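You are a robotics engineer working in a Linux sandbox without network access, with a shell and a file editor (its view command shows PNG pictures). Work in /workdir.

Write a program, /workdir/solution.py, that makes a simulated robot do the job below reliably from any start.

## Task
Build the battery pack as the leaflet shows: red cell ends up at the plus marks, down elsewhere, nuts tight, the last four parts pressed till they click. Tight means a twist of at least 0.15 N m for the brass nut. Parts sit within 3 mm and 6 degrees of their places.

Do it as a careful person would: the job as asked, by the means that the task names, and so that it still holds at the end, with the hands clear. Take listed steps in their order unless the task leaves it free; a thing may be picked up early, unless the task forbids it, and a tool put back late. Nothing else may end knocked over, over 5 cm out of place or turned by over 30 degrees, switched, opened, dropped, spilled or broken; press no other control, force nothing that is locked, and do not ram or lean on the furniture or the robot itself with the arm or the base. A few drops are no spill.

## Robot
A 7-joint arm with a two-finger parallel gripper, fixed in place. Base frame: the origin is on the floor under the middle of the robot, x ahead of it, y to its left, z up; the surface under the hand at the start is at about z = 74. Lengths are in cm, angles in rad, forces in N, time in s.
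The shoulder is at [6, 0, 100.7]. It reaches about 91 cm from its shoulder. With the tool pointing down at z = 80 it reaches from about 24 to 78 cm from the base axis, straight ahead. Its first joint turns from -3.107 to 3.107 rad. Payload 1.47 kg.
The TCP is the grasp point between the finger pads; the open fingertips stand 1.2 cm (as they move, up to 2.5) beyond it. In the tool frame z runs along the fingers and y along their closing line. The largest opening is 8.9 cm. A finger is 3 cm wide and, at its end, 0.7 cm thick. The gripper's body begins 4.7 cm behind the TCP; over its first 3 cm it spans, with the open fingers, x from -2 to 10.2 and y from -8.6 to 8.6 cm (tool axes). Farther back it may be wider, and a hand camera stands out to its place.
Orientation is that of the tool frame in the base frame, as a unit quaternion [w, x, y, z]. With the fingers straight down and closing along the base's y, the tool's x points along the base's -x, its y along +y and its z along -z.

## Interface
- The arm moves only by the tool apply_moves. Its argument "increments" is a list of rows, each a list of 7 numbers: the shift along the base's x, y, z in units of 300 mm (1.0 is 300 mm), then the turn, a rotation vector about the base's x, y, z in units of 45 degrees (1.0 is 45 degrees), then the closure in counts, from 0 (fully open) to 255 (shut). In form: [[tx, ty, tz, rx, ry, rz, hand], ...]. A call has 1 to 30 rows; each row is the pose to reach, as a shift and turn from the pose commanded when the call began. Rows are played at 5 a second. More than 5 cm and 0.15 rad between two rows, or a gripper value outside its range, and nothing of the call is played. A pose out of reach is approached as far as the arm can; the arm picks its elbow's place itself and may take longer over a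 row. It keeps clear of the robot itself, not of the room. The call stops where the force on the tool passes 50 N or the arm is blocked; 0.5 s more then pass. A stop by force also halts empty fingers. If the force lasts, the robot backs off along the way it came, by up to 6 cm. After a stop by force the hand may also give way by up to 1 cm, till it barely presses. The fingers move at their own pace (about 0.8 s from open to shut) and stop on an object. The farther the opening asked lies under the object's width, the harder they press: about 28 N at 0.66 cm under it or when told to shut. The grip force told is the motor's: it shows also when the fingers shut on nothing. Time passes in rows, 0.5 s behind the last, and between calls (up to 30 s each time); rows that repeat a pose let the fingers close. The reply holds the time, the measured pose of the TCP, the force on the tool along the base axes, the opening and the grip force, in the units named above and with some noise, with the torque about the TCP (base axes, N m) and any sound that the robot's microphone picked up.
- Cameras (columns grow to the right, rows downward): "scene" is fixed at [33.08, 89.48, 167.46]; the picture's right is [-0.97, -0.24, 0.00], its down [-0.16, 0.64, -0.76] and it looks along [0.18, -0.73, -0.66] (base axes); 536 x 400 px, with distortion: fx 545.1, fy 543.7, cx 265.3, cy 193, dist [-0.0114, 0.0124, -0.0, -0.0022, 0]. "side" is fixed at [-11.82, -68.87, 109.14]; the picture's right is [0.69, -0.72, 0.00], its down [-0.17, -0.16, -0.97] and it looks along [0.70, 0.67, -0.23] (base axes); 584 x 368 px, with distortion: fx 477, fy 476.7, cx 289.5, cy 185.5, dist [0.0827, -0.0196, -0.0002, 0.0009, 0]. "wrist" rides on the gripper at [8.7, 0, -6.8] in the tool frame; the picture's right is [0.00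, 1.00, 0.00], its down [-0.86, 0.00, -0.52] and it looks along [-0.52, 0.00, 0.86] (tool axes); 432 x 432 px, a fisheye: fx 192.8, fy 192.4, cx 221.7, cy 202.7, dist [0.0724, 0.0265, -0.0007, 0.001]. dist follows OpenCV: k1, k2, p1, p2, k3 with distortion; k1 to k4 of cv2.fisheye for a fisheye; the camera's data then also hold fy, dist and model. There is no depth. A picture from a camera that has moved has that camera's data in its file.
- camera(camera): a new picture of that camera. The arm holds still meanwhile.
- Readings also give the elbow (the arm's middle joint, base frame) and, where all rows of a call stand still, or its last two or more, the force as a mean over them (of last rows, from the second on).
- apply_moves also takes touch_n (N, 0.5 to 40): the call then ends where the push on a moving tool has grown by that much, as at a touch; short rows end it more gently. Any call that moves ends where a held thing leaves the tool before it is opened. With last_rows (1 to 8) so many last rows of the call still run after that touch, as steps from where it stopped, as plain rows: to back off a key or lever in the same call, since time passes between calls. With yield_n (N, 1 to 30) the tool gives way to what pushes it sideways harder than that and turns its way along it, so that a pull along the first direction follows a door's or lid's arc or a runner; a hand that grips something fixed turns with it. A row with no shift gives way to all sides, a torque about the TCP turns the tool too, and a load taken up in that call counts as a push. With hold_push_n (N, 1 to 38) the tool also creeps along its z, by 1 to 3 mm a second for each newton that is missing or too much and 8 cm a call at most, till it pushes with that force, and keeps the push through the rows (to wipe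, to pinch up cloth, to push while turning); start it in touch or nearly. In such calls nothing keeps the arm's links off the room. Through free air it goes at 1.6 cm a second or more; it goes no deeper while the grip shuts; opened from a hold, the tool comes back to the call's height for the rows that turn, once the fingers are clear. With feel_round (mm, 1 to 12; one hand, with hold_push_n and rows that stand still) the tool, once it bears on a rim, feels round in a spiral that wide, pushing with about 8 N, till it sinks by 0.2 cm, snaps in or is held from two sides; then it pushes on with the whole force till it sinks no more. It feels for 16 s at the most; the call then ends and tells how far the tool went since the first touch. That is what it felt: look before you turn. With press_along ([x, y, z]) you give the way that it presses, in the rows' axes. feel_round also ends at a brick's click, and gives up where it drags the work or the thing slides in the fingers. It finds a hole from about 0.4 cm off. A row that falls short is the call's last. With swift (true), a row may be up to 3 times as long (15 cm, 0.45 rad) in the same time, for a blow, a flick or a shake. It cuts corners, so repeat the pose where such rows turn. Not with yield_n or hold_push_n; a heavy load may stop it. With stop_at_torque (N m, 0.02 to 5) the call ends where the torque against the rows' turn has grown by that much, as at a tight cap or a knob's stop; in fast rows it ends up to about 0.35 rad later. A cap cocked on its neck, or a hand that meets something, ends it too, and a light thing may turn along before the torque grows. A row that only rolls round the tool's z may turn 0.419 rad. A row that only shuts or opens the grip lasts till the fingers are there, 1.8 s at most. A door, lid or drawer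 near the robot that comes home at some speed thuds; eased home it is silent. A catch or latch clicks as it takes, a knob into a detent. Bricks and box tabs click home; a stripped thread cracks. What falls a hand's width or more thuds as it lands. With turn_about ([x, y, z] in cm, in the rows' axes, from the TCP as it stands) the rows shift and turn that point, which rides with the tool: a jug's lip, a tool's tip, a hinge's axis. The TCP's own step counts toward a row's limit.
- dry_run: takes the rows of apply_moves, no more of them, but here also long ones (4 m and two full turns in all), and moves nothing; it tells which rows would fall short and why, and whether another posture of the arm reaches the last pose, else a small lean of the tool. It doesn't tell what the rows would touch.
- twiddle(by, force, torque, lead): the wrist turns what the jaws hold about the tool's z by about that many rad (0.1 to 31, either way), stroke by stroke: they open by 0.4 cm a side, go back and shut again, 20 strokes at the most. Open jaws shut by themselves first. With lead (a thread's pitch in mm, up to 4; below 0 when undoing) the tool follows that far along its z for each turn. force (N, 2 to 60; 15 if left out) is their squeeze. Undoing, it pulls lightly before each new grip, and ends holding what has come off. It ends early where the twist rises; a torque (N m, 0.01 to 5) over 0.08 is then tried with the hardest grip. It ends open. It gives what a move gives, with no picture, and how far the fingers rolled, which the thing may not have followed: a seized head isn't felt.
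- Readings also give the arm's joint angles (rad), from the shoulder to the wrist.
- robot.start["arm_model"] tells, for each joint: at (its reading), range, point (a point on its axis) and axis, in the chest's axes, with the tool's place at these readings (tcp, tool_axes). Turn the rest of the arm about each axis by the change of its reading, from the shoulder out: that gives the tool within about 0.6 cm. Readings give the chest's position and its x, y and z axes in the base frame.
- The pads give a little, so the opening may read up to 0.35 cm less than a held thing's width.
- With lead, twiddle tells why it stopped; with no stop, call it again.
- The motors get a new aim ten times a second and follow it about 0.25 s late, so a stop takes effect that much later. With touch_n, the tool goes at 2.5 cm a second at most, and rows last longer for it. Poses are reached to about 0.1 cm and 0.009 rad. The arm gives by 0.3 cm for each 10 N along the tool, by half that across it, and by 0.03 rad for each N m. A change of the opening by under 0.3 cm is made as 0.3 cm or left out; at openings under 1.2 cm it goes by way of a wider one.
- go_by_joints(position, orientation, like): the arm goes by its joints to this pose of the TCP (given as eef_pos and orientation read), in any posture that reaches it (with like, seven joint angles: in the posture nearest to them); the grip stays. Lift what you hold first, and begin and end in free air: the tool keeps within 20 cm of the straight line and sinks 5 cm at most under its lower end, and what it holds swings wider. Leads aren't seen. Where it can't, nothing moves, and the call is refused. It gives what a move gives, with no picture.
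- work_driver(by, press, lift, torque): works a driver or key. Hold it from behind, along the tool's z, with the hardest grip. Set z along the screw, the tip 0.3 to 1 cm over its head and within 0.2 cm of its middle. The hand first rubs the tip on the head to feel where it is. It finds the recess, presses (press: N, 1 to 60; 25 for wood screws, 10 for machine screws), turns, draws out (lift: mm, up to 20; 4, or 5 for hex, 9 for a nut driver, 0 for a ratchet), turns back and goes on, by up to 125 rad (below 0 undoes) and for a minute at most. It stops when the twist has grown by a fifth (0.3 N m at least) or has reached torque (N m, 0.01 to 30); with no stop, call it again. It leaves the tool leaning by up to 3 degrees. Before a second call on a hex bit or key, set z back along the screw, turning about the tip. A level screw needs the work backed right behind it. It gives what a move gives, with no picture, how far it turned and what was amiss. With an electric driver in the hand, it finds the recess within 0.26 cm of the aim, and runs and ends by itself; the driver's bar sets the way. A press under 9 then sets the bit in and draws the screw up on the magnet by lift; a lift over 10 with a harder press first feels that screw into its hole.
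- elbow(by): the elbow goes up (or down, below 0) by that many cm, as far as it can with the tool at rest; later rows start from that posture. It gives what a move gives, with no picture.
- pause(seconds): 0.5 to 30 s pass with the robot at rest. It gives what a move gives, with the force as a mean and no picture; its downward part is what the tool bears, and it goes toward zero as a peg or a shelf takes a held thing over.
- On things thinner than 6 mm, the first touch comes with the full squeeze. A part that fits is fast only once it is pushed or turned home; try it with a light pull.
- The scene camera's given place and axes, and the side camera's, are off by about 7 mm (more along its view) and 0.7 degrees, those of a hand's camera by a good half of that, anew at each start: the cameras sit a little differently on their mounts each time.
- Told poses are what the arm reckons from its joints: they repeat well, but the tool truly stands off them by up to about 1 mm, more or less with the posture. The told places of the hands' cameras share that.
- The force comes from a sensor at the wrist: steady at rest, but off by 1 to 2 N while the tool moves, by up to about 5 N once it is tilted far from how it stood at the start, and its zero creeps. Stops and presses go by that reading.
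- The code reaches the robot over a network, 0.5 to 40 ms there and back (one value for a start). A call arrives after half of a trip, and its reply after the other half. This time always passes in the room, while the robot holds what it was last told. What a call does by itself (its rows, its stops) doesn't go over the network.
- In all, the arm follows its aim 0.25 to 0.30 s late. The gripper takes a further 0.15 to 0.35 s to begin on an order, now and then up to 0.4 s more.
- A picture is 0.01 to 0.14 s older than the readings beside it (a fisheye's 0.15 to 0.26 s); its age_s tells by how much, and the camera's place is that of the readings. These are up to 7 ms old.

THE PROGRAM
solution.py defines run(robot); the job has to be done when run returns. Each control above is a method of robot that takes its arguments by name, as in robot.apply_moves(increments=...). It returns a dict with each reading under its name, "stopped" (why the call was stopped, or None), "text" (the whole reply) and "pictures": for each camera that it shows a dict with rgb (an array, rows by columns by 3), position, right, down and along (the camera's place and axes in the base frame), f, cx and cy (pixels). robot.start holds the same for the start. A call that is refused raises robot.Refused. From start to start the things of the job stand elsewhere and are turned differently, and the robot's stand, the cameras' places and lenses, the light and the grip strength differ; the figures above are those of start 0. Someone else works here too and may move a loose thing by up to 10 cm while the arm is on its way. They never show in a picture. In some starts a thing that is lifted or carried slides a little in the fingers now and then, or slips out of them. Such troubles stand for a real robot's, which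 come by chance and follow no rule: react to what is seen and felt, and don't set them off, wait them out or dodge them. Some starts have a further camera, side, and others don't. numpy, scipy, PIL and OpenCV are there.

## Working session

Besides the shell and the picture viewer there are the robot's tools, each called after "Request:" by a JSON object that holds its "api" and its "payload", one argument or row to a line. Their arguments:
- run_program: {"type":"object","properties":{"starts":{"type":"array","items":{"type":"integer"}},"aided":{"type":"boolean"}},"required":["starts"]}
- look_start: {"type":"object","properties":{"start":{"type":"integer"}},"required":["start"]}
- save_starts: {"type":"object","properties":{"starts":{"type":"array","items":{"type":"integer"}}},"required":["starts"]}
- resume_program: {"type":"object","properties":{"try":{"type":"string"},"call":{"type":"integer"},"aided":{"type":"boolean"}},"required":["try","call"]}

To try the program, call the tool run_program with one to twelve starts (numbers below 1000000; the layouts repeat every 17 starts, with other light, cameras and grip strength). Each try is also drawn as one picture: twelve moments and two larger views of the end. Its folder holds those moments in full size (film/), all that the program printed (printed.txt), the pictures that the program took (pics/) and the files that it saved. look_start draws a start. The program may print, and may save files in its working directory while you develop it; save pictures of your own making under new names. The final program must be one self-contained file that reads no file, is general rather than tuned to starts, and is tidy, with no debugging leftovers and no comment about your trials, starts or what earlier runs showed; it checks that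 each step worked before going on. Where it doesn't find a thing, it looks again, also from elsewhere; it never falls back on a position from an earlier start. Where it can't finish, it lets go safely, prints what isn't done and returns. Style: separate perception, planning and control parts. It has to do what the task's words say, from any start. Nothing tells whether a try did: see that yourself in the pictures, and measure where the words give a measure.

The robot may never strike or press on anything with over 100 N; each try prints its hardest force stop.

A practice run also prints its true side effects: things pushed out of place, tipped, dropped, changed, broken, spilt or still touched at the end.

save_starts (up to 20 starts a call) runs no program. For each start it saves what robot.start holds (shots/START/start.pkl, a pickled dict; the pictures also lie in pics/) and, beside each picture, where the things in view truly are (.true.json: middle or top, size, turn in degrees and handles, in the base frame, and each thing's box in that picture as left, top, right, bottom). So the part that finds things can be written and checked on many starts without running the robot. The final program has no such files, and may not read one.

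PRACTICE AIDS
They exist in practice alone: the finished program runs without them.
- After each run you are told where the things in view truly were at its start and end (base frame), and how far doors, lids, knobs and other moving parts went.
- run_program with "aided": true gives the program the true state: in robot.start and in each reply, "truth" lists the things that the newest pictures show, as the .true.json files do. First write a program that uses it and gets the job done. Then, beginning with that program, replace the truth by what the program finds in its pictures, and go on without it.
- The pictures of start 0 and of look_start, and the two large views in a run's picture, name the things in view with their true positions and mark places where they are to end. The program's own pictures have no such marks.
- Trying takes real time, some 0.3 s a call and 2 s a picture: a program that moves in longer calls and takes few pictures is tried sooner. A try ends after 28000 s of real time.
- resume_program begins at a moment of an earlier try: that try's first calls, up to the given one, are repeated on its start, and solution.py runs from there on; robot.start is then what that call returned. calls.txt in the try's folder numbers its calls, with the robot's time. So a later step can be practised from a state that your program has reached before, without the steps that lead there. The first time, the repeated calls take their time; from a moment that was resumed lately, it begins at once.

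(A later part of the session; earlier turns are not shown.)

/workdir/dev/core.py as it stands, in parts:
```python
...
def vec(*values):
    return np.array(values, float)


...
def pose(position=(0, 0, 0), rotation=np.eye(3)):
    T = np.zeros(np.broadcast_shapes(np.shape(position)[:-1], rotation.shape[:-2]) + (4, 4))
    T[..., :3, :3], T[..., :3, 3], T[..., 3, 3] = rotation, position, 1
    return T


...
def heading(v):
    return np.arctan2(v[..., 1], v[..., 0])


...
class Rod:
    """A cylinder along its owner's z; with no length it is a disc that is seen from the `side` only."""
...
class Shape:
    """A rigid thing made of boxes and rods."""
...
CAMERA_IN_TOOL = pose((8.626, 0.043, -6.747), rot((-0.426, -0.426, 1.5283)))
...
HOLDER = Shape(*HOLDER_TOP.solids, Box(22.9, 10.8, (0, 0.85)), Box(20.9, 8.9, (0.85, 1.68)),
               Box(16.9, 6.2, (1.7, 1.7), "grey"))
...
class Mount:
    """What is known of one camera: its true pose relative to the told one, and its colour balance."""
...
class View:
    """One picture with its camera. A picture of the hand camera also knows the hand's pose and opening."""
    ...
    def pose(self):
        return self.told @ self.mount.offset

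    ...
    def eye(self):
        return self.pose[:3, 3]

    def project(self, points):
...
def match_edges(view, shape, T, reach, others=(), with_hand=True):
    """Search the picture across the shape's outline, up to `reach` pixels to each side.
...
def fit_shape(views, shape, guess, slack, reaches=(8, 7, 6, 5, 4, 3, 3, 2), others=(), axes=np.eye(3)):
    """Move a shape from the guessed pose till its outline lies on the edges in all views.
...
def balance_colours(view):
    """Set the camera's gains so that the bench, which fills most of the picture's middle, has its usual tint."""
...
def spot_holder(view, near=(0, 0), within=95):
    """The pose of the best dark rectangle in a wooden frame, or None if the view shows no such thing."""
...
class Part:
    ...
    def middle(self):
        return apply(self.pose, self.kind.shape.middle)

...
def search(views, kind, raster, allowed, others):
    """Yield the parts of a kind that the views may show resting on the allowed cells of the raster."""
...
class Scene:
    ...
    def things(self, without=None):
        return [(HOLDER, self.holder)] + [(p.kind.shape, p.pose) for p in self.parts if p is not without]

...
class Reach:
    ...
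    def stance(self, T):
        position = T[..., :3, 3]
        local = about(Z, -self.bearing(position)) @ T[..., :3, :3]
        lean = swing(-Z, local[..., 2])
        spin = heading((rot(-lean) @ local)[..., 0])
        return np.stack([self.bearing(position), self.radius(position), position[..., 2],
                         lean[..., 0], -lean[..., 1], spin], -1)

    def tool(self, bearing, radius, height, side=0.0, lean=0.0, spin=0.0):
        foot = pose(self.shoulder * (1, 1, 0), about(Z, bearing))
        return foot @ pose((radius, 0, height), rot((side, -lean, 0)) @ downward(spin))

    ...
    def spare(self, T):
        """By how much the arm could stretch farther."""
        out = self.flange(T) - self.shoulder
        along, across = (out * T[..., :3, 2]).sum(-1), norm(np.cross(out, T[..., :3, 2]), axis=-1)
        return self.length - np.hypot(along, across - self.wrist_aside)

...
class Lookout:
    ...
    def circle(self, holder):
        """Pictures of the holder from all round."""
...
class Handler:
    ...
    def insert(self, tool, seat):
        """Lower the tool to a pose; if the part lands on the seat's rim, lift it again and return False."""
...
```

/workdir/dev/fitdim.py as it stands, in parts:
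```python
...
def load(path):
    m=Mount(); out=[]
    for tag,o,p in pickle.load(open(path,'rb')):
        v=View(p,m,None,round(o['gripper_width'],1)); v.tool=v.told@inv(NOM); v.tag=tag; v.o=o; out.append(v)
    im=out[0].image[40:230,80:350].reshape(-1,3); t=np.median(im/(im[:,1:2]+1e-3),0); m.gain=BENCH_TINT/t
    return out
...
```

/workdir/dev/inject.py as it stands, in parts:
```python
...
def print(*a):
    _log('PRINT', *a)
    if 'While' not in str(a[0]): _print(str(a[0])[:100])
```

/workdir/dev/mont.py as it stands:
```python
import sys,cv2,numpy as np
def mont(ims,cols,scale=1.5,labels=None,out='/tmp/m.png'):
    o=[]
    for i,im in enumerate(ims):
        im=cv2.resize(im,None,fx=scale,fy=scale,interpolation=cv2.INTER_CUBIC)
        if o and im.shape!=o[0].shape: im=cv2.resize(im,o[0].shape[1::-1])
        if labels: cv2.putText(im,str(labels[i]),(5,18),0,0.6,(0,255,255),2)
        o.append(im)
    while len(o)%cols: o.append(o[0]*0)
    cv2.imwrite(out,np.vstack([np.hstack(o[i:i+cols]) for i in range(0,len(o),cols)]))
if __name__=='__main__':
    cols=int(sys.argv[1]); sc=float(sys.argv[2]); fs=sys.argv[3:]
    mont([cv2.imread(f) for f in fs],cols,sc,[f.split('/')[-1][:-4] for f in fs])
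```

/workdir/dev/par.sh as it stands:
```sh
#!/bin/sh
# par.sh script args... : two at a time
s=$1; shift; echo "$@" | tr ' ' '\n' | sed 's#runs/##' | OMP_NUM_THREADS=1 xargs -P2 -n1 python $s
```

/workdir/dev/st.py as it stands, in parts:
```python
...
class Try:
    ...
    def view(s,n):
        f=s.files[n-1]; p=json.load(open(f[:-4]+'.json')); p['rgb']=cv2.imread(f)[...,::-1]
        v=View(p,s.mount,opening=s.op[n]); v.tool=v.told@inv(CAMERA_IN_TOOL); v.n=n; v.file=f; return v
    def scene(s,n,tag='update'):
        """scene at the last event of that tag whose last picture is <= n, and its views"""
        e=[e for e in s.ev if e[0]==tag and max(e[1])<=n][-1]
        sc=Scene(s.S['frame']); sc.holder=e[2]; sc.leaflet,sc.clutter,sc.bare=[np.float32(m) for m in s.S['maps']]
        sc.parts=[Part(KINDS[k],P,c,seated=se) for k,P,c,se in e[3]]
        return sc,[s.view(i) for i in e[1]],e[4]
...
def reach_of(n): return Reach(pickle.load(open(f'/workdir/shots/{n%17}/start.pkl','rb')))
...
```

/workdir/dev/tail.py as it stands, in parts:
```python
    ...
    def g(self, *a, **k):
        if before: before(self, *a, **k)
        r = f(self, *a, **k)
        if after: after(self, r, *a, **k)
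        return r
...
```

View /tmp/m.png

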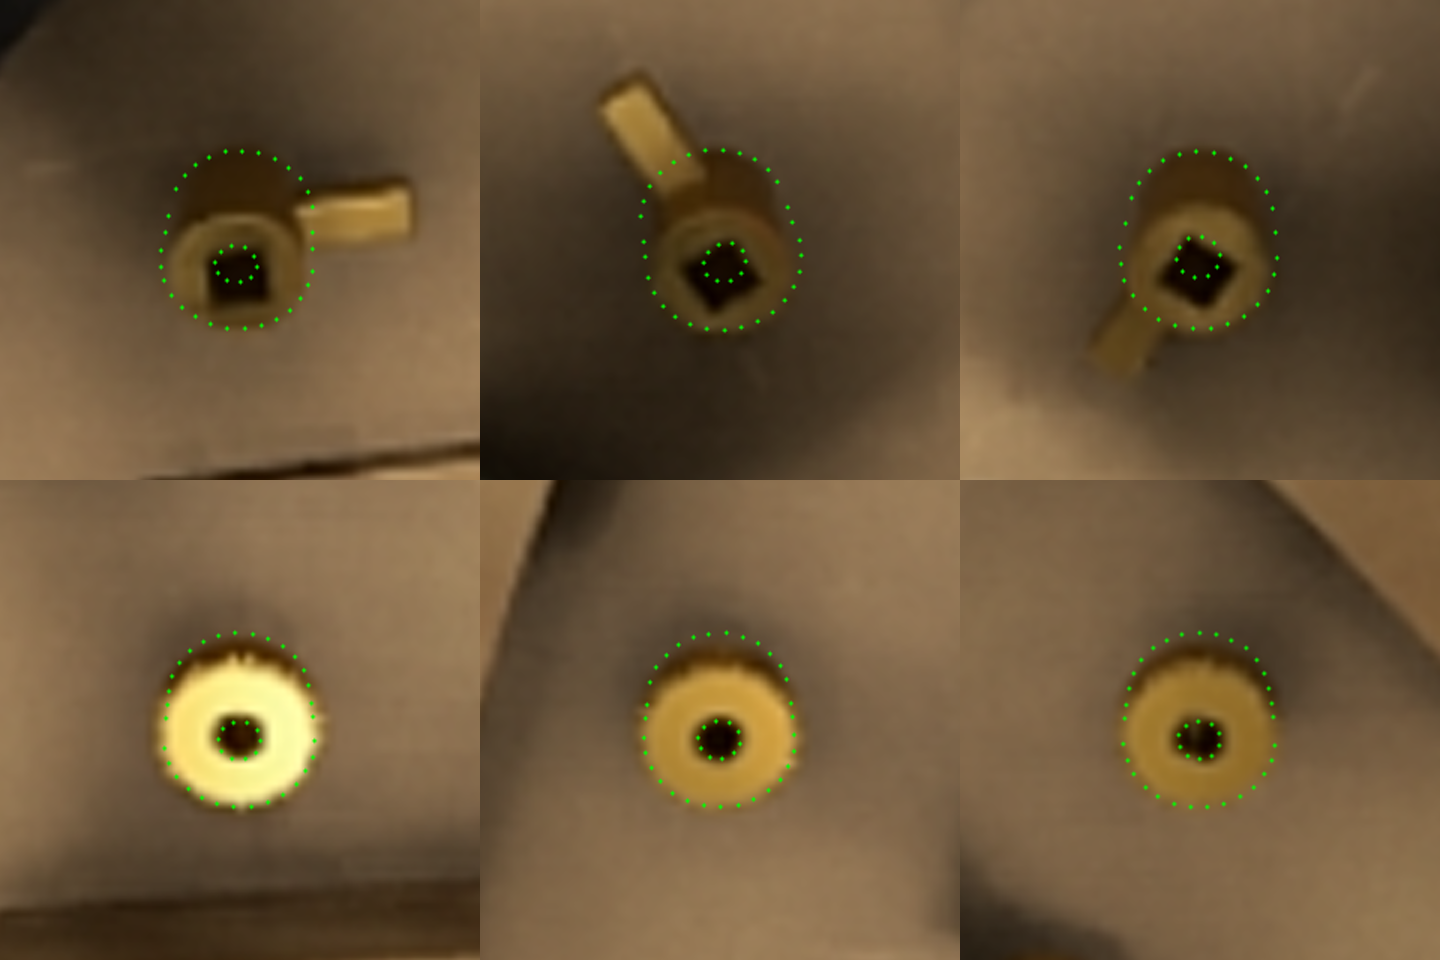

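```bash
cd /workdir && cat > /tmp/a.py <<'EOF'
import sys; sys.path.insert(0,'/workdir/dev')
from st import *
import re
cases=[]
for name in ['035_start72','035_start79','035_start82','035_start84','035_start80','035_start75','035_start70']:
    t=Try(name)
    for l in open(t.dir+'/log.txt'):
        m=re.search(r'#(\d+) +seen nut \[([^\]]*)\]',l)
        if m:
            at=vec(*m[2].split()); sc,views,tr=t.scene(int(m[1]),'after'); p=min(sc.parts,key=lambda p:norm(p.middle-at))
            cases.append((name[-2:]+':'+m[1],sc,views,p))
pickle.dump([(a,v,p.pose,sc.things(p)) for a,sc,v,p in cases],open('/tmp/nuts.pkl','wb'))
def nut(d,lo,hole=.6,boss=1.2): return Shape(Rod(d,(lo,.75),'yellow'),Rod(boss,(-.75,lo),'yellow'),Rod(hole,.75,'dark'),Rod(hole,-.75,'dark',side=-1))
real=[c for c in cases if not(c[0].startswith('72') and int(c[0][3:])>122)]
for par in [(2.16,-.74),(2.16,-.45),(2.16,-.3),(2.16,-.15),(2.16,0),(2.2,-.3),(2.24,-.3),(2.2,-.15),(2.2,-.2,.52),(2.2,-.2,.66)]:
    sh=nut(*par); out={}
    for a,sc,v,p in cases:
        f=fit_shape(v,sh,p.pose,[.8]*3+[.04,.04,.3],others=sc.things(p))
        k=('false' if a.startswith('72') and int(a[3:])>122 else 'true')+('L' if p.middle[2]<78 else 'H')
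        e=np.concatenate([match_edges(w,sh,f.pose,2,sc.things(p)).misses for w in v])
        out.setdefault(k,[]).append((f.score,f.pose[2,3]-sc.bench if p.middle[2]<78 else f.pose[2,3]-p.pose[2,3],np.sqrt((e**2).mean())))
    print(par,{k:(np.mean(v,0),np.min(v,0)[0].round(2)) for k,v in out.items()})
EOF
python /tmp/a.py | sed 's/array//g; s/np.float64//g'
```

```text
(2.16, -0.74) {'trueL': (([0.9 , 0.74, 0.58]), (0.88)), 'trueH': (([ 0.74, -0.  ,  0.85]), (0.7)), 'falseL': (([0.75, 1.26, 0.74]), (0.75)), 'falseH': (([0.55, 0.01, 1.05]), (0.51))}
(2.16, -0.45) {'trueL': (([0.93, 0.72, 0.46]), (0.89)), 'trueH': (([0.91, 0.01, 0.55]), (0.83)), 'falseL': (([0.69, 1.27, 0.88]), (0.69)), 'falseH': (([0.52, 0.02, 0.99]), (0.49))}
(2.16, -0.3) {'trueL': (([0.93, 0.69, 0.49]), (0.89)), 'trueH': (([ 0.91, -0.03,  0.52]), (0.83)), 'falseL': (([0.67, 1.27, 0.93]), (0.67)), 'falseH': (([0.52, 0.02, 0.99]), (0.49))}
(2.16, -0.15) {'trueL': (([0.91, 0.67, 0.56]), (0.85)), 'trueH': (([ 0.86, -0.04,  0.66]), (0.74)), 'falseL': (([0.65, 1.28, 0.9 ]), (0.65)), 'falseH': (([0.54, 0.02, 0.95]), (0.52))}
(2.16, 0) {'trueL': (([0.86, 0.68, 0.66]), (0.81)), 'trueH': (([ 0.74, -0.03,  0.88]), (0.64)), 'falseL': (([0.7 , 1.3 , 0.78]), (0.7)), 'falseH': (([0.55, 0.02, 0.94]), (0.53))}
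(2.2, -0.3) {'trueL': (([0.93, 0.68, 0.47]), (0.9)), 'trueH': (([ 0.93, -0.03,  0.47]), (0.84)), 'falseL': (([0.67, 1.23, 0.92]), (0.67)), 'falseH': (([ 0.49, -0.  ,  1.03]), (0.45))}
(2.24, -0.3) {'trueL': (([0.93, 0.67, 0.49]), (0.9)), 'trueH': (([ 0.93, -0.04,  0.49]), (0.85)), 'falseL': (([0.61, 1.21, 0.96]), (0.61)), 'falseH': (([ 0.48, -0.03,  1.  ]), (0.45))}
(2.2, -0.15) {'trueL': (([0.92, 0.64, 0.52]), (0.88)), 'trueH': (([ 0.91, -0.07,  0.52]), (0.81)), 'falseL': (([0.66, 1.24, 0.89]), (0.66)), 'falseH': (([ 0.5 , -0.  ,  1.02]), (0.49))}
(2.2, -0.2, 0.52) {'trueL': (([0.9 , 0.63, 0.56]), (0.87)), 'trueH': (([ 0.89, -0.07,  0.58]), (0.78)), 'falseL': (([0.64, 1.23, 0.97]), (0.64)), 'falseH': (([ 0.5 , -0.02,  1.  ]), (0.48))}
(2.2, -0.2, 0.66) {'trueL': (([0.93, 0.66, 0.49]), (0.88)), 'trueH': (([ 0.93, -0.06,  0.44]), (0.85)), 'falseL': (([0.64, 1.25, 0.94]), (0.64)), 'falseH': (([0.5 , 0.01, 1.01]), (0.48))}
```

```bash
cd /workdir && python - <<'EOF'
import glob,re,collections
d=collections.defaultdict(list); w=collections.defaultdict(list)
for f in glob.glob('runs/03[145]_*/log.txt')+glob.glob('runs/029*/log.txt'):
    last={}; cur=None
    for l in open(f):
        m=re.search(r'#(\d+) +(?:seen|NEW) (\w+) .* s([\d.]+)$',l)
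        if m: last[m[2]]=(float(m[3]),f[5:8]+':'+f.split('start')[1].split('/')[0]+'#'+m[1])
        m=re.search(r'(?:transfer|STAGE) (\w+) c\S+ w(\S+)',l)
        if m and m[1] in last: d[m[1]].append(last.pop(m[1]))
        if m: cur=(m[1],m[2])
        m=re.search(r'hand d.* w (\S+)',l)
        if m: w[cur].append(float(m[1]))
for k,v in d.items(): v.sort(); print(k,len(v),'med',v[len(v)//2][0],v[:7])
for k,v in w.items(): print(k,len(v),min(v),sorted(v)[len(v)//2],max(v))
EOF
```

```text
cell 351 med 0.84 [(0.63, '031:48#71'), (0.63, '034:56#31'), (0.63, '034:63#133'), (0.63, '035:79#31'), (0.63, '035:80#31'), (0.65, '034:56#78'), (0.65, '035:80#47')]
plate 33 med 0.99 [(0.94, '035:80#103'), (0.96, '035:84#103'), (0.98, '029:10#117'), (0.98, '029:3#103'), (0.98, '031:34#103'), (0.98, '031:35#104'), (0.98, '034:56#155')]
board 41 med 0.9 [(0.54, '034:63#218'), (0.54, '034:63#225'), (0.54, '034:63#232'), (0.54, '034:63#239'), (0.54, '034:63#246'), (0.54, '034:63#253'), (0.54, '034:63#260')]
nut 72 med 0.89 [(0.49, '029:1#124'), (0.54, '029:1#131'), (0.6, '029:1#138'), (0.61, '029:1#145'), (0.66, '034:56#183'), (0.68, '034:56#227'), (0.69, '029:4#111')]
case 76 med 0.87 [(0.62, '031:35#199'), (0.63, '035:80#154'), (0.66, '031:40#180'), (0.69, '031:38#185'), (0.7, '029:3#174'), (0.7, '035:75#162'), (0.73, '031:34#170')]
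cap 21 med 0.97 [(0.91, '031:49#177'), (0.91, '035:80#195'), (0.93, '035:84#190'), (0.95, '031:47#181'), (0.96, '029:10#195'), (0.96, '029:2#198'), (0.96, '034:56#290')]
fuse 40 med 0.87 [(0.78, '029:3#196'), (0.78, '029:9#200'), (0.78, '034:56#301'), (0.79, '031:40#202'), (0.79, '035:84#201'), (0.8, '035:75#192'), (0.81, '035:70#200')]
('cell', '1.8') 48 1.79 1.8 1.85
('plate', '4.9') 10 4.87 4.92 5.0
('case', '3.4') 12 3.39 3.4 3.41
('cap', '4.1') 4 4.12 4.13 4.13
('fuse', '2.9') 7 2.88 2.88 2.89
('board', '2.0') 11 1.98 2.0 2.03
('case', '6.0') 5 6.0 6.0 6.04
('plate', '0.6') 5 0.38 0.39 0.4
('board', '2.8') 1 2.81 2.81 2.81
('nut', '2.2') 2 1.87 2.21 2.21
```

```bash
cd /workdir && python - <<'EOF'
import json,glob,sys
sys.path.insert(0,'dev')
from st import *
R=reach_of(5)
for f in sorted(glob.glob('runs/035_start73/pics/*wrist.json')):
    p=json.load(open(f)); p['rgb']=np.zeros((4,4,3)); v=View(p,Mount()); T=v.told@inv(CAMERA_IN_TOOL); print(f[-14:],R.stance(T),R.spare(T))
for a in (-.55,): T=R.tool(R.stance(T)[0]+.7+a,72,104,lean=.35); print(T[:3,3],R.spare(T))
EOF
cat runs/035_start73/calls.txt | tr '\n' ';'; head -32 runs/035_start80/calls.txt | tr '\n' ';'
```

```text
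000_wrist.json [-0.3  40.55 99.05  0.   -0.   -2.84] 24.683209179067553
005_wrist.json [ -0.76  42.98 103.91   0.     0.12  -0.01] 22.81942169948872
008_wrist.json [ -0.39  42.99 103.99  -0.01   0.12   0.01] 22.729154286940783
012_wrist.json [ -0.01  43.02 104.     0.01   0.12  -0.  ] 22.592516645946688
015_wrist.json [  0.36  42.96 104.02  -0.     0.12   0.  ] 22.820545368463556
019_wrist.json [  0.74  42.97 104.01  -0.     0.12   0.  ] 22.72470037951276
022_wrist.json [  0.69  55.98 103.97   0.     0.3    0.  ] 16.676913158542085
026_wrist.json [  0.34  55.98 104.02  -0.01   0.3   -0.  ] 16.69044070518688
029_wrist.json [ -0.01  55.98 103.96   0.01   0.3    0.  ] 16.670724888062658
033_wrist.json [ -0.36  56.01 103.96  -0.     0.3    0.  ] 16.690058237063305
036_wrist.json [ -0.71  55.95 104.02   0.     0.3    0.  ] 16.783325913220416
[ 66.94 -38.35 104.  ] 3.6388569388914718
1 6.5 s apply_moves;2 7.2 s apply_moves;3 8.3 s pause;4 8.3 s camera;5 10.2 s apply_moves;6 11.3 s pause;7 11.3 s camera;8 13.2 s apply_moves;9 14.3 s pause;10 14.3 s camera;11 16.2 s apply_moves;12 17.3 s pause;13 17.3 s camera;14 19.2 s apply_moves;15 20.3 s pause;16 20.3 s camera;17 22.0 s apply_moves;18 23.0 s pause;19 23.1 s camera;20 25.0 s apply_moves;21 26.0 s pause;22 26.1 s camera;23 28.0 s apply_moves;24 29.0 s pause;25 29.1 s camera;26 31.2 s apply_moves;27 32.2 s pause;28 32.2 s camera;29 34.2 s apply_moves;30 35.2 s pause;31 35.2 s camera;32 37.2 s apply_moves;33 38.0 s apply_moves;1 6.5 s apply_moves;2 9.3 s apply_moves;3 10.3 s pause;4 10.3 s camera;5 12.2 s apply_moves;6 13.2 s pause;7 13.2 s camera;8 15.2 s apply_moves;9 16.2 s pause;10 16.2 s camera;11 18.1 s apply_moves;12 19.1 s pause;13 19.1 s camera;14 21.1 s apply_moves;15 22.1 s pause;16 22.1 s camera;17 23.8 s apply_moves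;18 24.8 s pause;19 24.8 s camera;20 26.8 s apply_moves;21 27.8 s pause;22 27.8 s camera;23 29.8 s apply_moves;24 30.8 s pause;25 30.8 s camera;26 32.8 s apply_moves;27 33.8 s pause;28 33.8 s camera;29 35.8 s apply_moves;30 36.8 s pause;31 36.8 s camera;32 38.5 s apply_moves;
```

View /workdir/runs/035_start73/film.png

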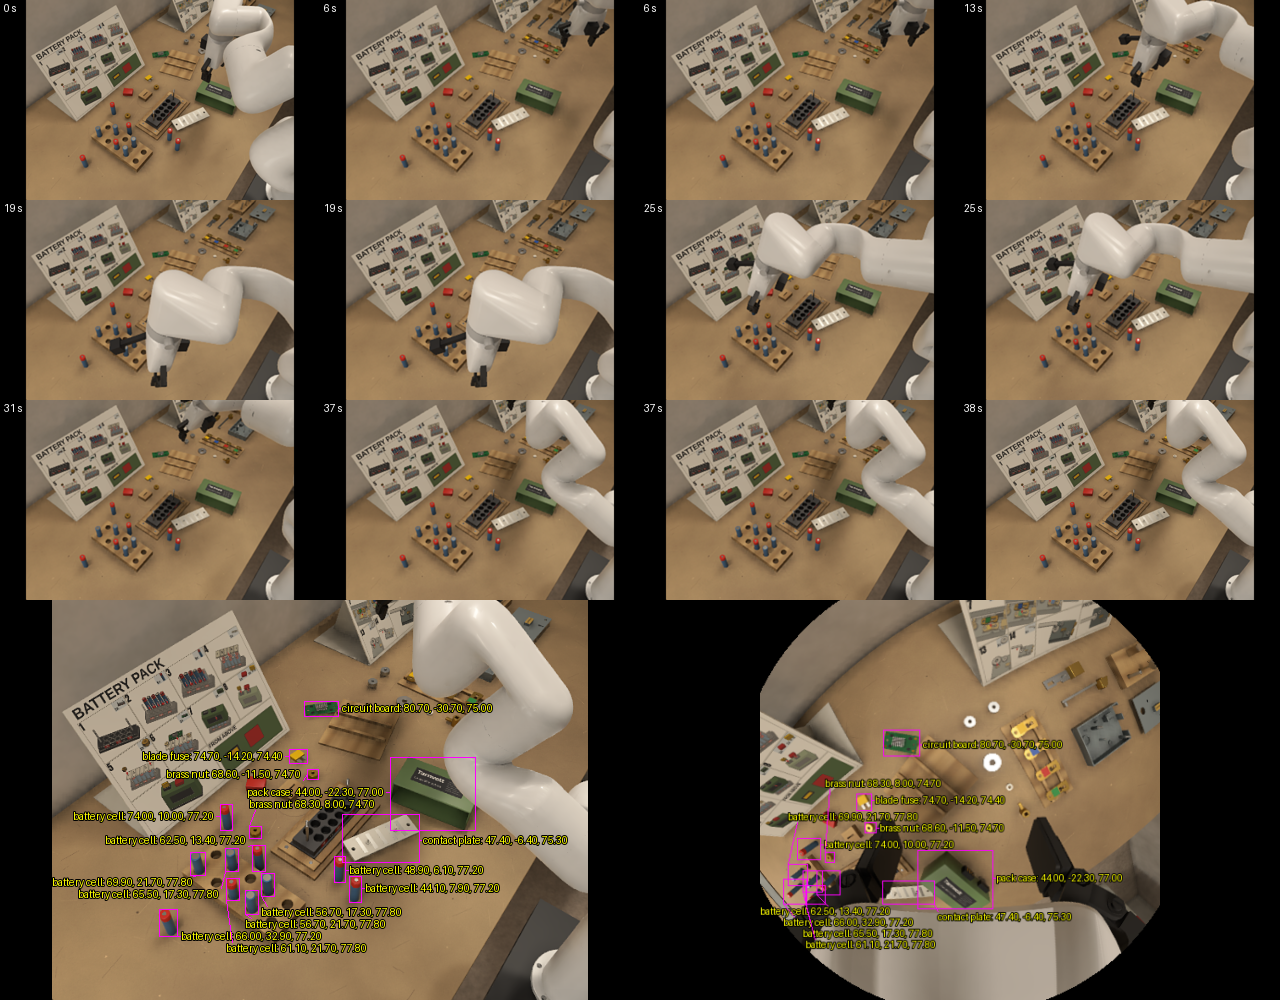

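Request:
{"api": "save_starts", "payload": {
  "starts": [73,100,101,102,103,104,105,106,107,108,109,110,111,112,113,114,115,116,117,118]
}}

```text
shots/73: start.pkl, pics/000_scene.true.json, pics/000_wrist.true.json, pics/000_side.true.json
shots/100: start.pkl, pics/000_scene.true.json, pics/000_wrist.true.json, pics/000_side.true.json
shots/101: start.pkl, pics/000_scene.true.json, pics/000_wrist.true.json, pics/000_side.true.json
shots/102: start.pkl, pics/000_scene.true.json, pics/000_wrist.true.json, pics/000_side.true.json
shots/103: start.pkl, pics/000_scene.true.json, pics/000_wrist.true.json, pics/000_side.true.json
shots/104: start.pkl, pics/000_scene.true.json, pics/000_wrist.true.json, pics/000_side.true.json
shots/105: start.pkl, pics/000_scene.true.json, pics/000_wrist.true.json, pics/000_side.true.json
shots/106: start.pkl, pics/000_scene.true.json, pics/000_wrist.true.json, pics/000_side.true.json
shots/107: start.pkl, pics/000_scene.true.json, pics/000_wrist.true.json, pics/000_side.true.json
shots/108: start.pkl, pics/000_scene.true.json, pics/000_wrist.true.json, pics/000_side.true.json
shots/109: start.pkl, pics/000_scene.true.json, pics/000_wrist.true.json, pics/000_side.true.json
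shots/110: start.pkl, pics/000_scene.true.json, pics/000_wrist.true.json, pics/000_side.true.json
shots/111: start.pkl, pics/000_scene.true.json, pics/000_wrist.true.json, pics/000_side.true.json
shots/112: start.pkl, pics/000_scene.true.json, pics/000_wrist.true.json, pics/000_side.true.json
shots/113: start.pkl, pics/000_scene.true.json, pics/000_wrist.true.json, pics/000_side.true.json
shots/114: start.pkl, pics/000_scene.true.json, pics/000_wrist.true.json, pics/000_side.true.json
shots/115: start.pkl, pics/000_scene.true.json, pics/000_wrist.true.json, pics/000_side.true.json
shots/116: start.pkl, pics/000_scene.true.json, pics/000_wrist.true.json, pics/000_side.true.json
shots/117: start.pkl, pics/000_scene.true.json, pics/000_wrist.true.json, pics/000_side.true.json
shots/118: start.pkl, pics/000_scene.true.json, pics/000_wrist.true.json, pics/000_side.true.json
```

```bash
cd /workdir && python - <<'EOF'
import pickle,glob,numpy as np,sys
sys.path.insert(0,'/workdir/dev')
from st import *
for f in sorted(glob.glob('/workdir/shots/*/start.pkl'),key=lambda f:int(f.split('/')[-2])):
    s=pickle.load(open(f,'rb')); n=int(f.split('/')[-2]); out=[]
    if n>17:
        for name,p in s['pictures'].items():
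            if name!='wrist':
                v=View(p,Mount()); balance_colours(v); g=spot_holder(v); out.append(None if g is None else np.r_[g[:2,3],heading(g[:3,0])].round(1).tolist())
    print(n,np.array(s['joint angles']),s['eef_pos'][2],out)
print(np.array(s['arm_model']['range']).tolist())
EOF
```

```text
0 [-0.65 -0.18  0.04  1.93  0.01  1.39  2.52] 107.14 []
1 [-1.26  0.02 -0.02  1.81  0.    1.31  1.86] 103.7 []
2 [ 1.09 -0.2  -0.01  2.05 -0.    1.29 -2.06] 103.76 []
3 [-0.8  -0.24  0.36  2.2   0.09  1.16  2.66] 99.26 []
4 [ 0.72  0.03  0.03  1.72 -0.    1.39 -2.4 ] 106.6 []
5 [ 1.64 -0.72 -1.12  2.17 -0.65  1.39 -2.37] 99.37 []
6 [ 1.47 -0.72 -1.    2.05 -0.59  1.54 -2.52] 105.3 []
7 [ 1.27 -0.05  0.06  1.97  0.    1.22 -1.81] 101.15 []
8 [ 1.18 -0.64 -0.61  2.18 -0.35  1.52 -2.46] 107.49 []
9 [ 1.21 -0.64 -0.69  2.14 -0.39  1.53 -2.49] 107.66 []
10 [ 1.01 -0.48 -0.01  2.38 -0.    1.24 -2.14] 100.64 []
11 [-0.46  0.01 -0.06  1.65  0.    1.48  2.62] 109.88 []
12 [-0.71 -0.23  0.11  1.96  0.03  1.41  2.54] 107.97 []
13 [ 1.61 -0.64 -1.14  2.08 -0.58  1.39 -2.47] 101.2 []
14 [ 0.82  0.04  0.01  1.75  0.    1.35 -2.32] 105.06 []
15 [ 1.54 -0.72 -0.91  2.11 -0.55  1.53 -2.35] 105.63 []
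16 [-0.56  0.03 -0.07  1.92  0.    1.2   2.51] 99.83 []
73 [-1.82 -0.87  1.14  2.15  0.77  1.48  2.19] 99.07 [[58.2, -0.6, -1.6], [57.8, -0.6, -1.6]]
100 [-1.58 -0.9   0.8   2.12  0.6   1.71  2.23] 108.38 [[63.8, 9.4, -1.6], None]
101 [ 1.44  1.09 -2.03  2.13  0.92  1.66  2.31] 99.37 [[62.6, -5.8, -1.6], None]
102 [ 1.58 -0.6  -1.21  1.9  -0.56  1.5  -2.65] 105.16 [[62.6, -5.0, -1.6], [62.6, -8.2, -1.6]]
103 [-0.69 -0.16  0.04  1.94  0.01  1.36  2.49] 106.24 [[13.8, -53.4, 3.1], None]
104 [ 1.06 -0.2  -0.01  2.14  0.    1.2  -2.09] 100.45 [[57.4, -2.6, -1.6], None]
105 [-1.74 -0.77  1.08  2.07  0.66  1.52  2.29] 103.08 [[61.8, -6.2, -1.6], [62.6, 25.0, -2.0]]
106 [ 1.58 -0.58 -1.25  2.   -0.56  1.38 -2.63] 101.4 [[57.4, 9.8, -1.5], [57.4, 13.0, -1.6]]
107 [ 1.37 -0.79 -0.96  2.08 -0.62  1.59 -2.57] 105.62 [[56.2, -3.4, -1.6], [57.8, -1.0, -1.5]]
108 [ 0.96  0.07  0.01  1.81 -0.    1.26 -2.17] 101.89 [[58.6, -6.6, -1.6], [55.8, -7.8, -1.6]]
109 [ 1.45 -0.36 -0.85  1.97 -0.27  1.42 -2.47] 106.84 [[57.0, 13.8, -1.6], [57.4, 13.4, -1.5]]
110 [ 0.92 -0.37  0.    2.34  0.    1.18 -2.22] 99.19 [[59.4, 14.6, -1.6], [57.0, 12.6, -1.6]]
111 [ 0.62 -0.05  0.    1.94  0.    1.26 -2.52] 102.44 [[62.2, -5.4, -1.6], [67.8, 24.2, -2.3]]
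112 [ 1.61 -0.76 -1.11  2.14 -0.67  1.44 -2.39] 100.49 [[57.4, 7.0, -1.6], [63.0, 34.2, -2.3]]
113 [ 1.33 -0.93 -0.71  2.13 -0.56  1.77 -2.4 ] 109.98 [[57.0, -6.6, -1.6], [56.2, -7.0, -1.6]]
114 [-0.44  0.02 -0.09  1.9   0.    1.22  2.61] 100.87 [[58.2, 0.6, -1.6], [61.0, 24.6, -2.3]]
115 [ 1.58 -0.57 -1.26  1.9  -0.55  1.46 -2.7 ] 104.12 [[56.6, 13.4, -1.5], [56.2, 13.0, -1.6]]
116 [ 0.77 -0.21 -0.05  1.93 -0.01  1.42 -2.42] 108.35 [[56.2, 7.8, -1.6], None]
117 [ 0.82 -0.01  0.03  1.93  0.    1.22 -2.29] 100.95 [[63.4, 8.6, -1.6], None]
118 [-1.57 -0.9   0.79  2.09  0.6   1.74  2.25] 109.23 [[63.4, -7.0, -1.6], None]
[[-3.05433, 3.05433], [-2.02458, 2.05949], [-3.05433, 3.05433], [-0.05236, 3.15905], [-3.05433, 3.05433], [-1.65806, 3.10669], [-3.05433, 3.05433]]
```

```bash
cd /workdir && cat > /tmp/a.py <<'EOF'
import sys; sys.path.insert(0,'/workdir/dev')
from st import *
s=pickle.load(open('shots/103/start.pkl','rb')); v=View(s['pictures']['scene'],Mount()); balance_colours(v); print(v.mount.gain)
im=cv2.imread('shots/103/pics/000_scene.png'); q=v.project(vec(13.8,-53.4,76)); cv2.circle(im,tuple(np.int32(q)),8,(0,0,255),1)
mont([im],1,1.5)
EOF
python /tmp/a.py
cat > dev/t_holder.py <<'EOF'
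import sys; sys.path.insert(0,'/workdir/dev')
from st import *
t=Try(sys.argv[1]); out=[]
for n in (1,2,3,4,8,10):
    v=t.view(n); v.mount=Mount(); balance_colours(v); g=spot_holder(v,v.eye[:2],40)
    if g is None: out.append('%d:none'%n); continue
    f=fit_shape([v],HOLDER,g,[1,1,1,.02,.02,.1],(10,8,7,6,5,4,3,2))
    out.append('%d:d%.1f s%.2f'%(n,norm(g[:2,3]-t.S['frame'][:2,3]),f.score))
print(sys.argv[1],*out)
EOF
sh dev/par.sh dev/t_holder.py runs/031* runs/035_start{70,72,75,79,80,82,84} runs/029*
```

```text
[1.01 1.   0.94]
031_start34 1:d0.8 s0.83 2:d0.5 s0.83 3:d0.4 s0.74 4:d0.4 s0.83 8:d0.7 s0.73 10:d0.8 s0.83
031_start35 1:d0.7 s0.76 2:d0.5 s0.80 3:d0.5 s0.81 4:d33.6 s0.27 8:d0.3 s0.72 10:d2.6 s0.64
031_start40 1:d0.4 s0.77 2:d0.5 s0.74 3:d1.3 s0.80 4:d0.8 s0.84 8:d0.9 s0.73 10:d0.3 s0.76
031_start38 1:d0.6 s0.68 2:d0.8 s0.77 3:d0.6 s0.77 4:d0.8 s0.76 8:d0.6 s0.68 10:d2.0 s0.53
031_start47 1:d1.1 s0.78 2:d0.6 s0.83 3:d0.6 s0.79 4:d0.2 s0.79 8:d0.3 s0.69 10:d1.1 s0.76
031_start45 1:d0.5 s0.75 2:d0.2 s0.78 3:d0.9 s0.77 4:d0.9 s0.80 8:d0.6 s0.70 10:d1.8 s0.55
031_start48 1:d0.4 s0.72 2:d0.2 s0.80 3:d0.2 s0.65 4:d1.3 s0.75 8:d0.6 s0.65 10:d0.7 s0.72
031_start49 1:d0.8 s0.81 2:d0.4 s0.82 3:d0.8 s0.78 4:d1.0 s0.87 8:d0.1 s0.74 10:d0.9 s0.83
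035_start70 1:d0.2 s0.82 2:d0.2 s0.81 3:d0.1 s0.86 4:d0.3 s0.84 8:d0.5 s0.76 10:d0.5 s0.80
035_start72 1:d0.4 s0.77 2:d0.4 s0.82 3:d0.2 s0.85 4:d0.7 s0.81 8:d0.5 s0.76 10:d2.7 s0.66
035_start75 1:d0.4 s0.64 2:d0.4 s0.77 3:d0.7 s0.78 4:d0.1 s0.75 8:d0.2 s0.67 10:d1.4 s0.54
035_start79 1:d0.6 s0.80 2:d0.4 s0.80 3:d1.0 s0.84 4:d0.5 s0.79 8:d0.5 s0.71 10:d0.4 s0.79
035_start80 1:d0.7 s0.69 2:d0.9 s0.77 3:d0.7 s0.74 4:d22.7 s0.29 8:d0.5 s0.70 10:d2.2 s0.48
035_start82 1:d0.2 s0.76 2:d0.5 s0.82 3:d42.7 s0.05 4:d1.2 s0.81 8:d0.7 s0.71 10:d0.7 s0.64
035_start84 1:d0.2 s0.67 2:d0.3 s0.74 3:d0.3 s0.73 4:d0.7 s0.74 8:d0.4 s0.66 10:d0.5 s0.66
029_start1 1:d1.2 s0.82 2:d0.7 s0.82 3:d0.8 s0.85 4:d0.2 s0.79 8:d0.4 s0.70 10:d1.0 s0.82
029_start10 1:d0.5 s0.81 2:d0.3 s0.84 3:d0.4 s0.83 4:d0.2 s0.79 8:d0.3 s0.71 10:d2.7 s0.65
029_start11 1:d0.8 s0.69 2:d0.2 s0.70 3:d0.3 s0.71 4:d0.4 s0.76 8:d0.2 s0.70 10:d0.2 s0.64
029_start2 1:d0.6 s0.84 2:d0.6 s0.79 3:d0.1 s0.88 4:d0.3 s0.83 8:d0.4 s0.75 10:d2.9 s0.56
029_start3 1:d0.9 s0.85 2:d0.7 s0.87 3:d0.7 s0.75 4:d0.3 s0.79 8:d0.8 s0.74 10:d1.5 s0.80
029_start4 1:d1.1 s0.73 2:d1.0 s0.78 3:d45.4 s0.00 4:d0.6 s0.80 8:d0.5 s0.72 10:d0.6 s0.75
029_start8 1:d0.9 s0.82 2:d0.5 s0.81 3:d0.4 s0.82 4:d0.2 s0.81 8:d0.1 s0.71 10:d1.2 s0.79
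029_start9 1:d1.0 s0.86 2:d0.4 s0.86 3:d0.2 s0.80 4:d0.4 s0.84 8:d0.3 s0.76 10:d0.6 s0.85
```

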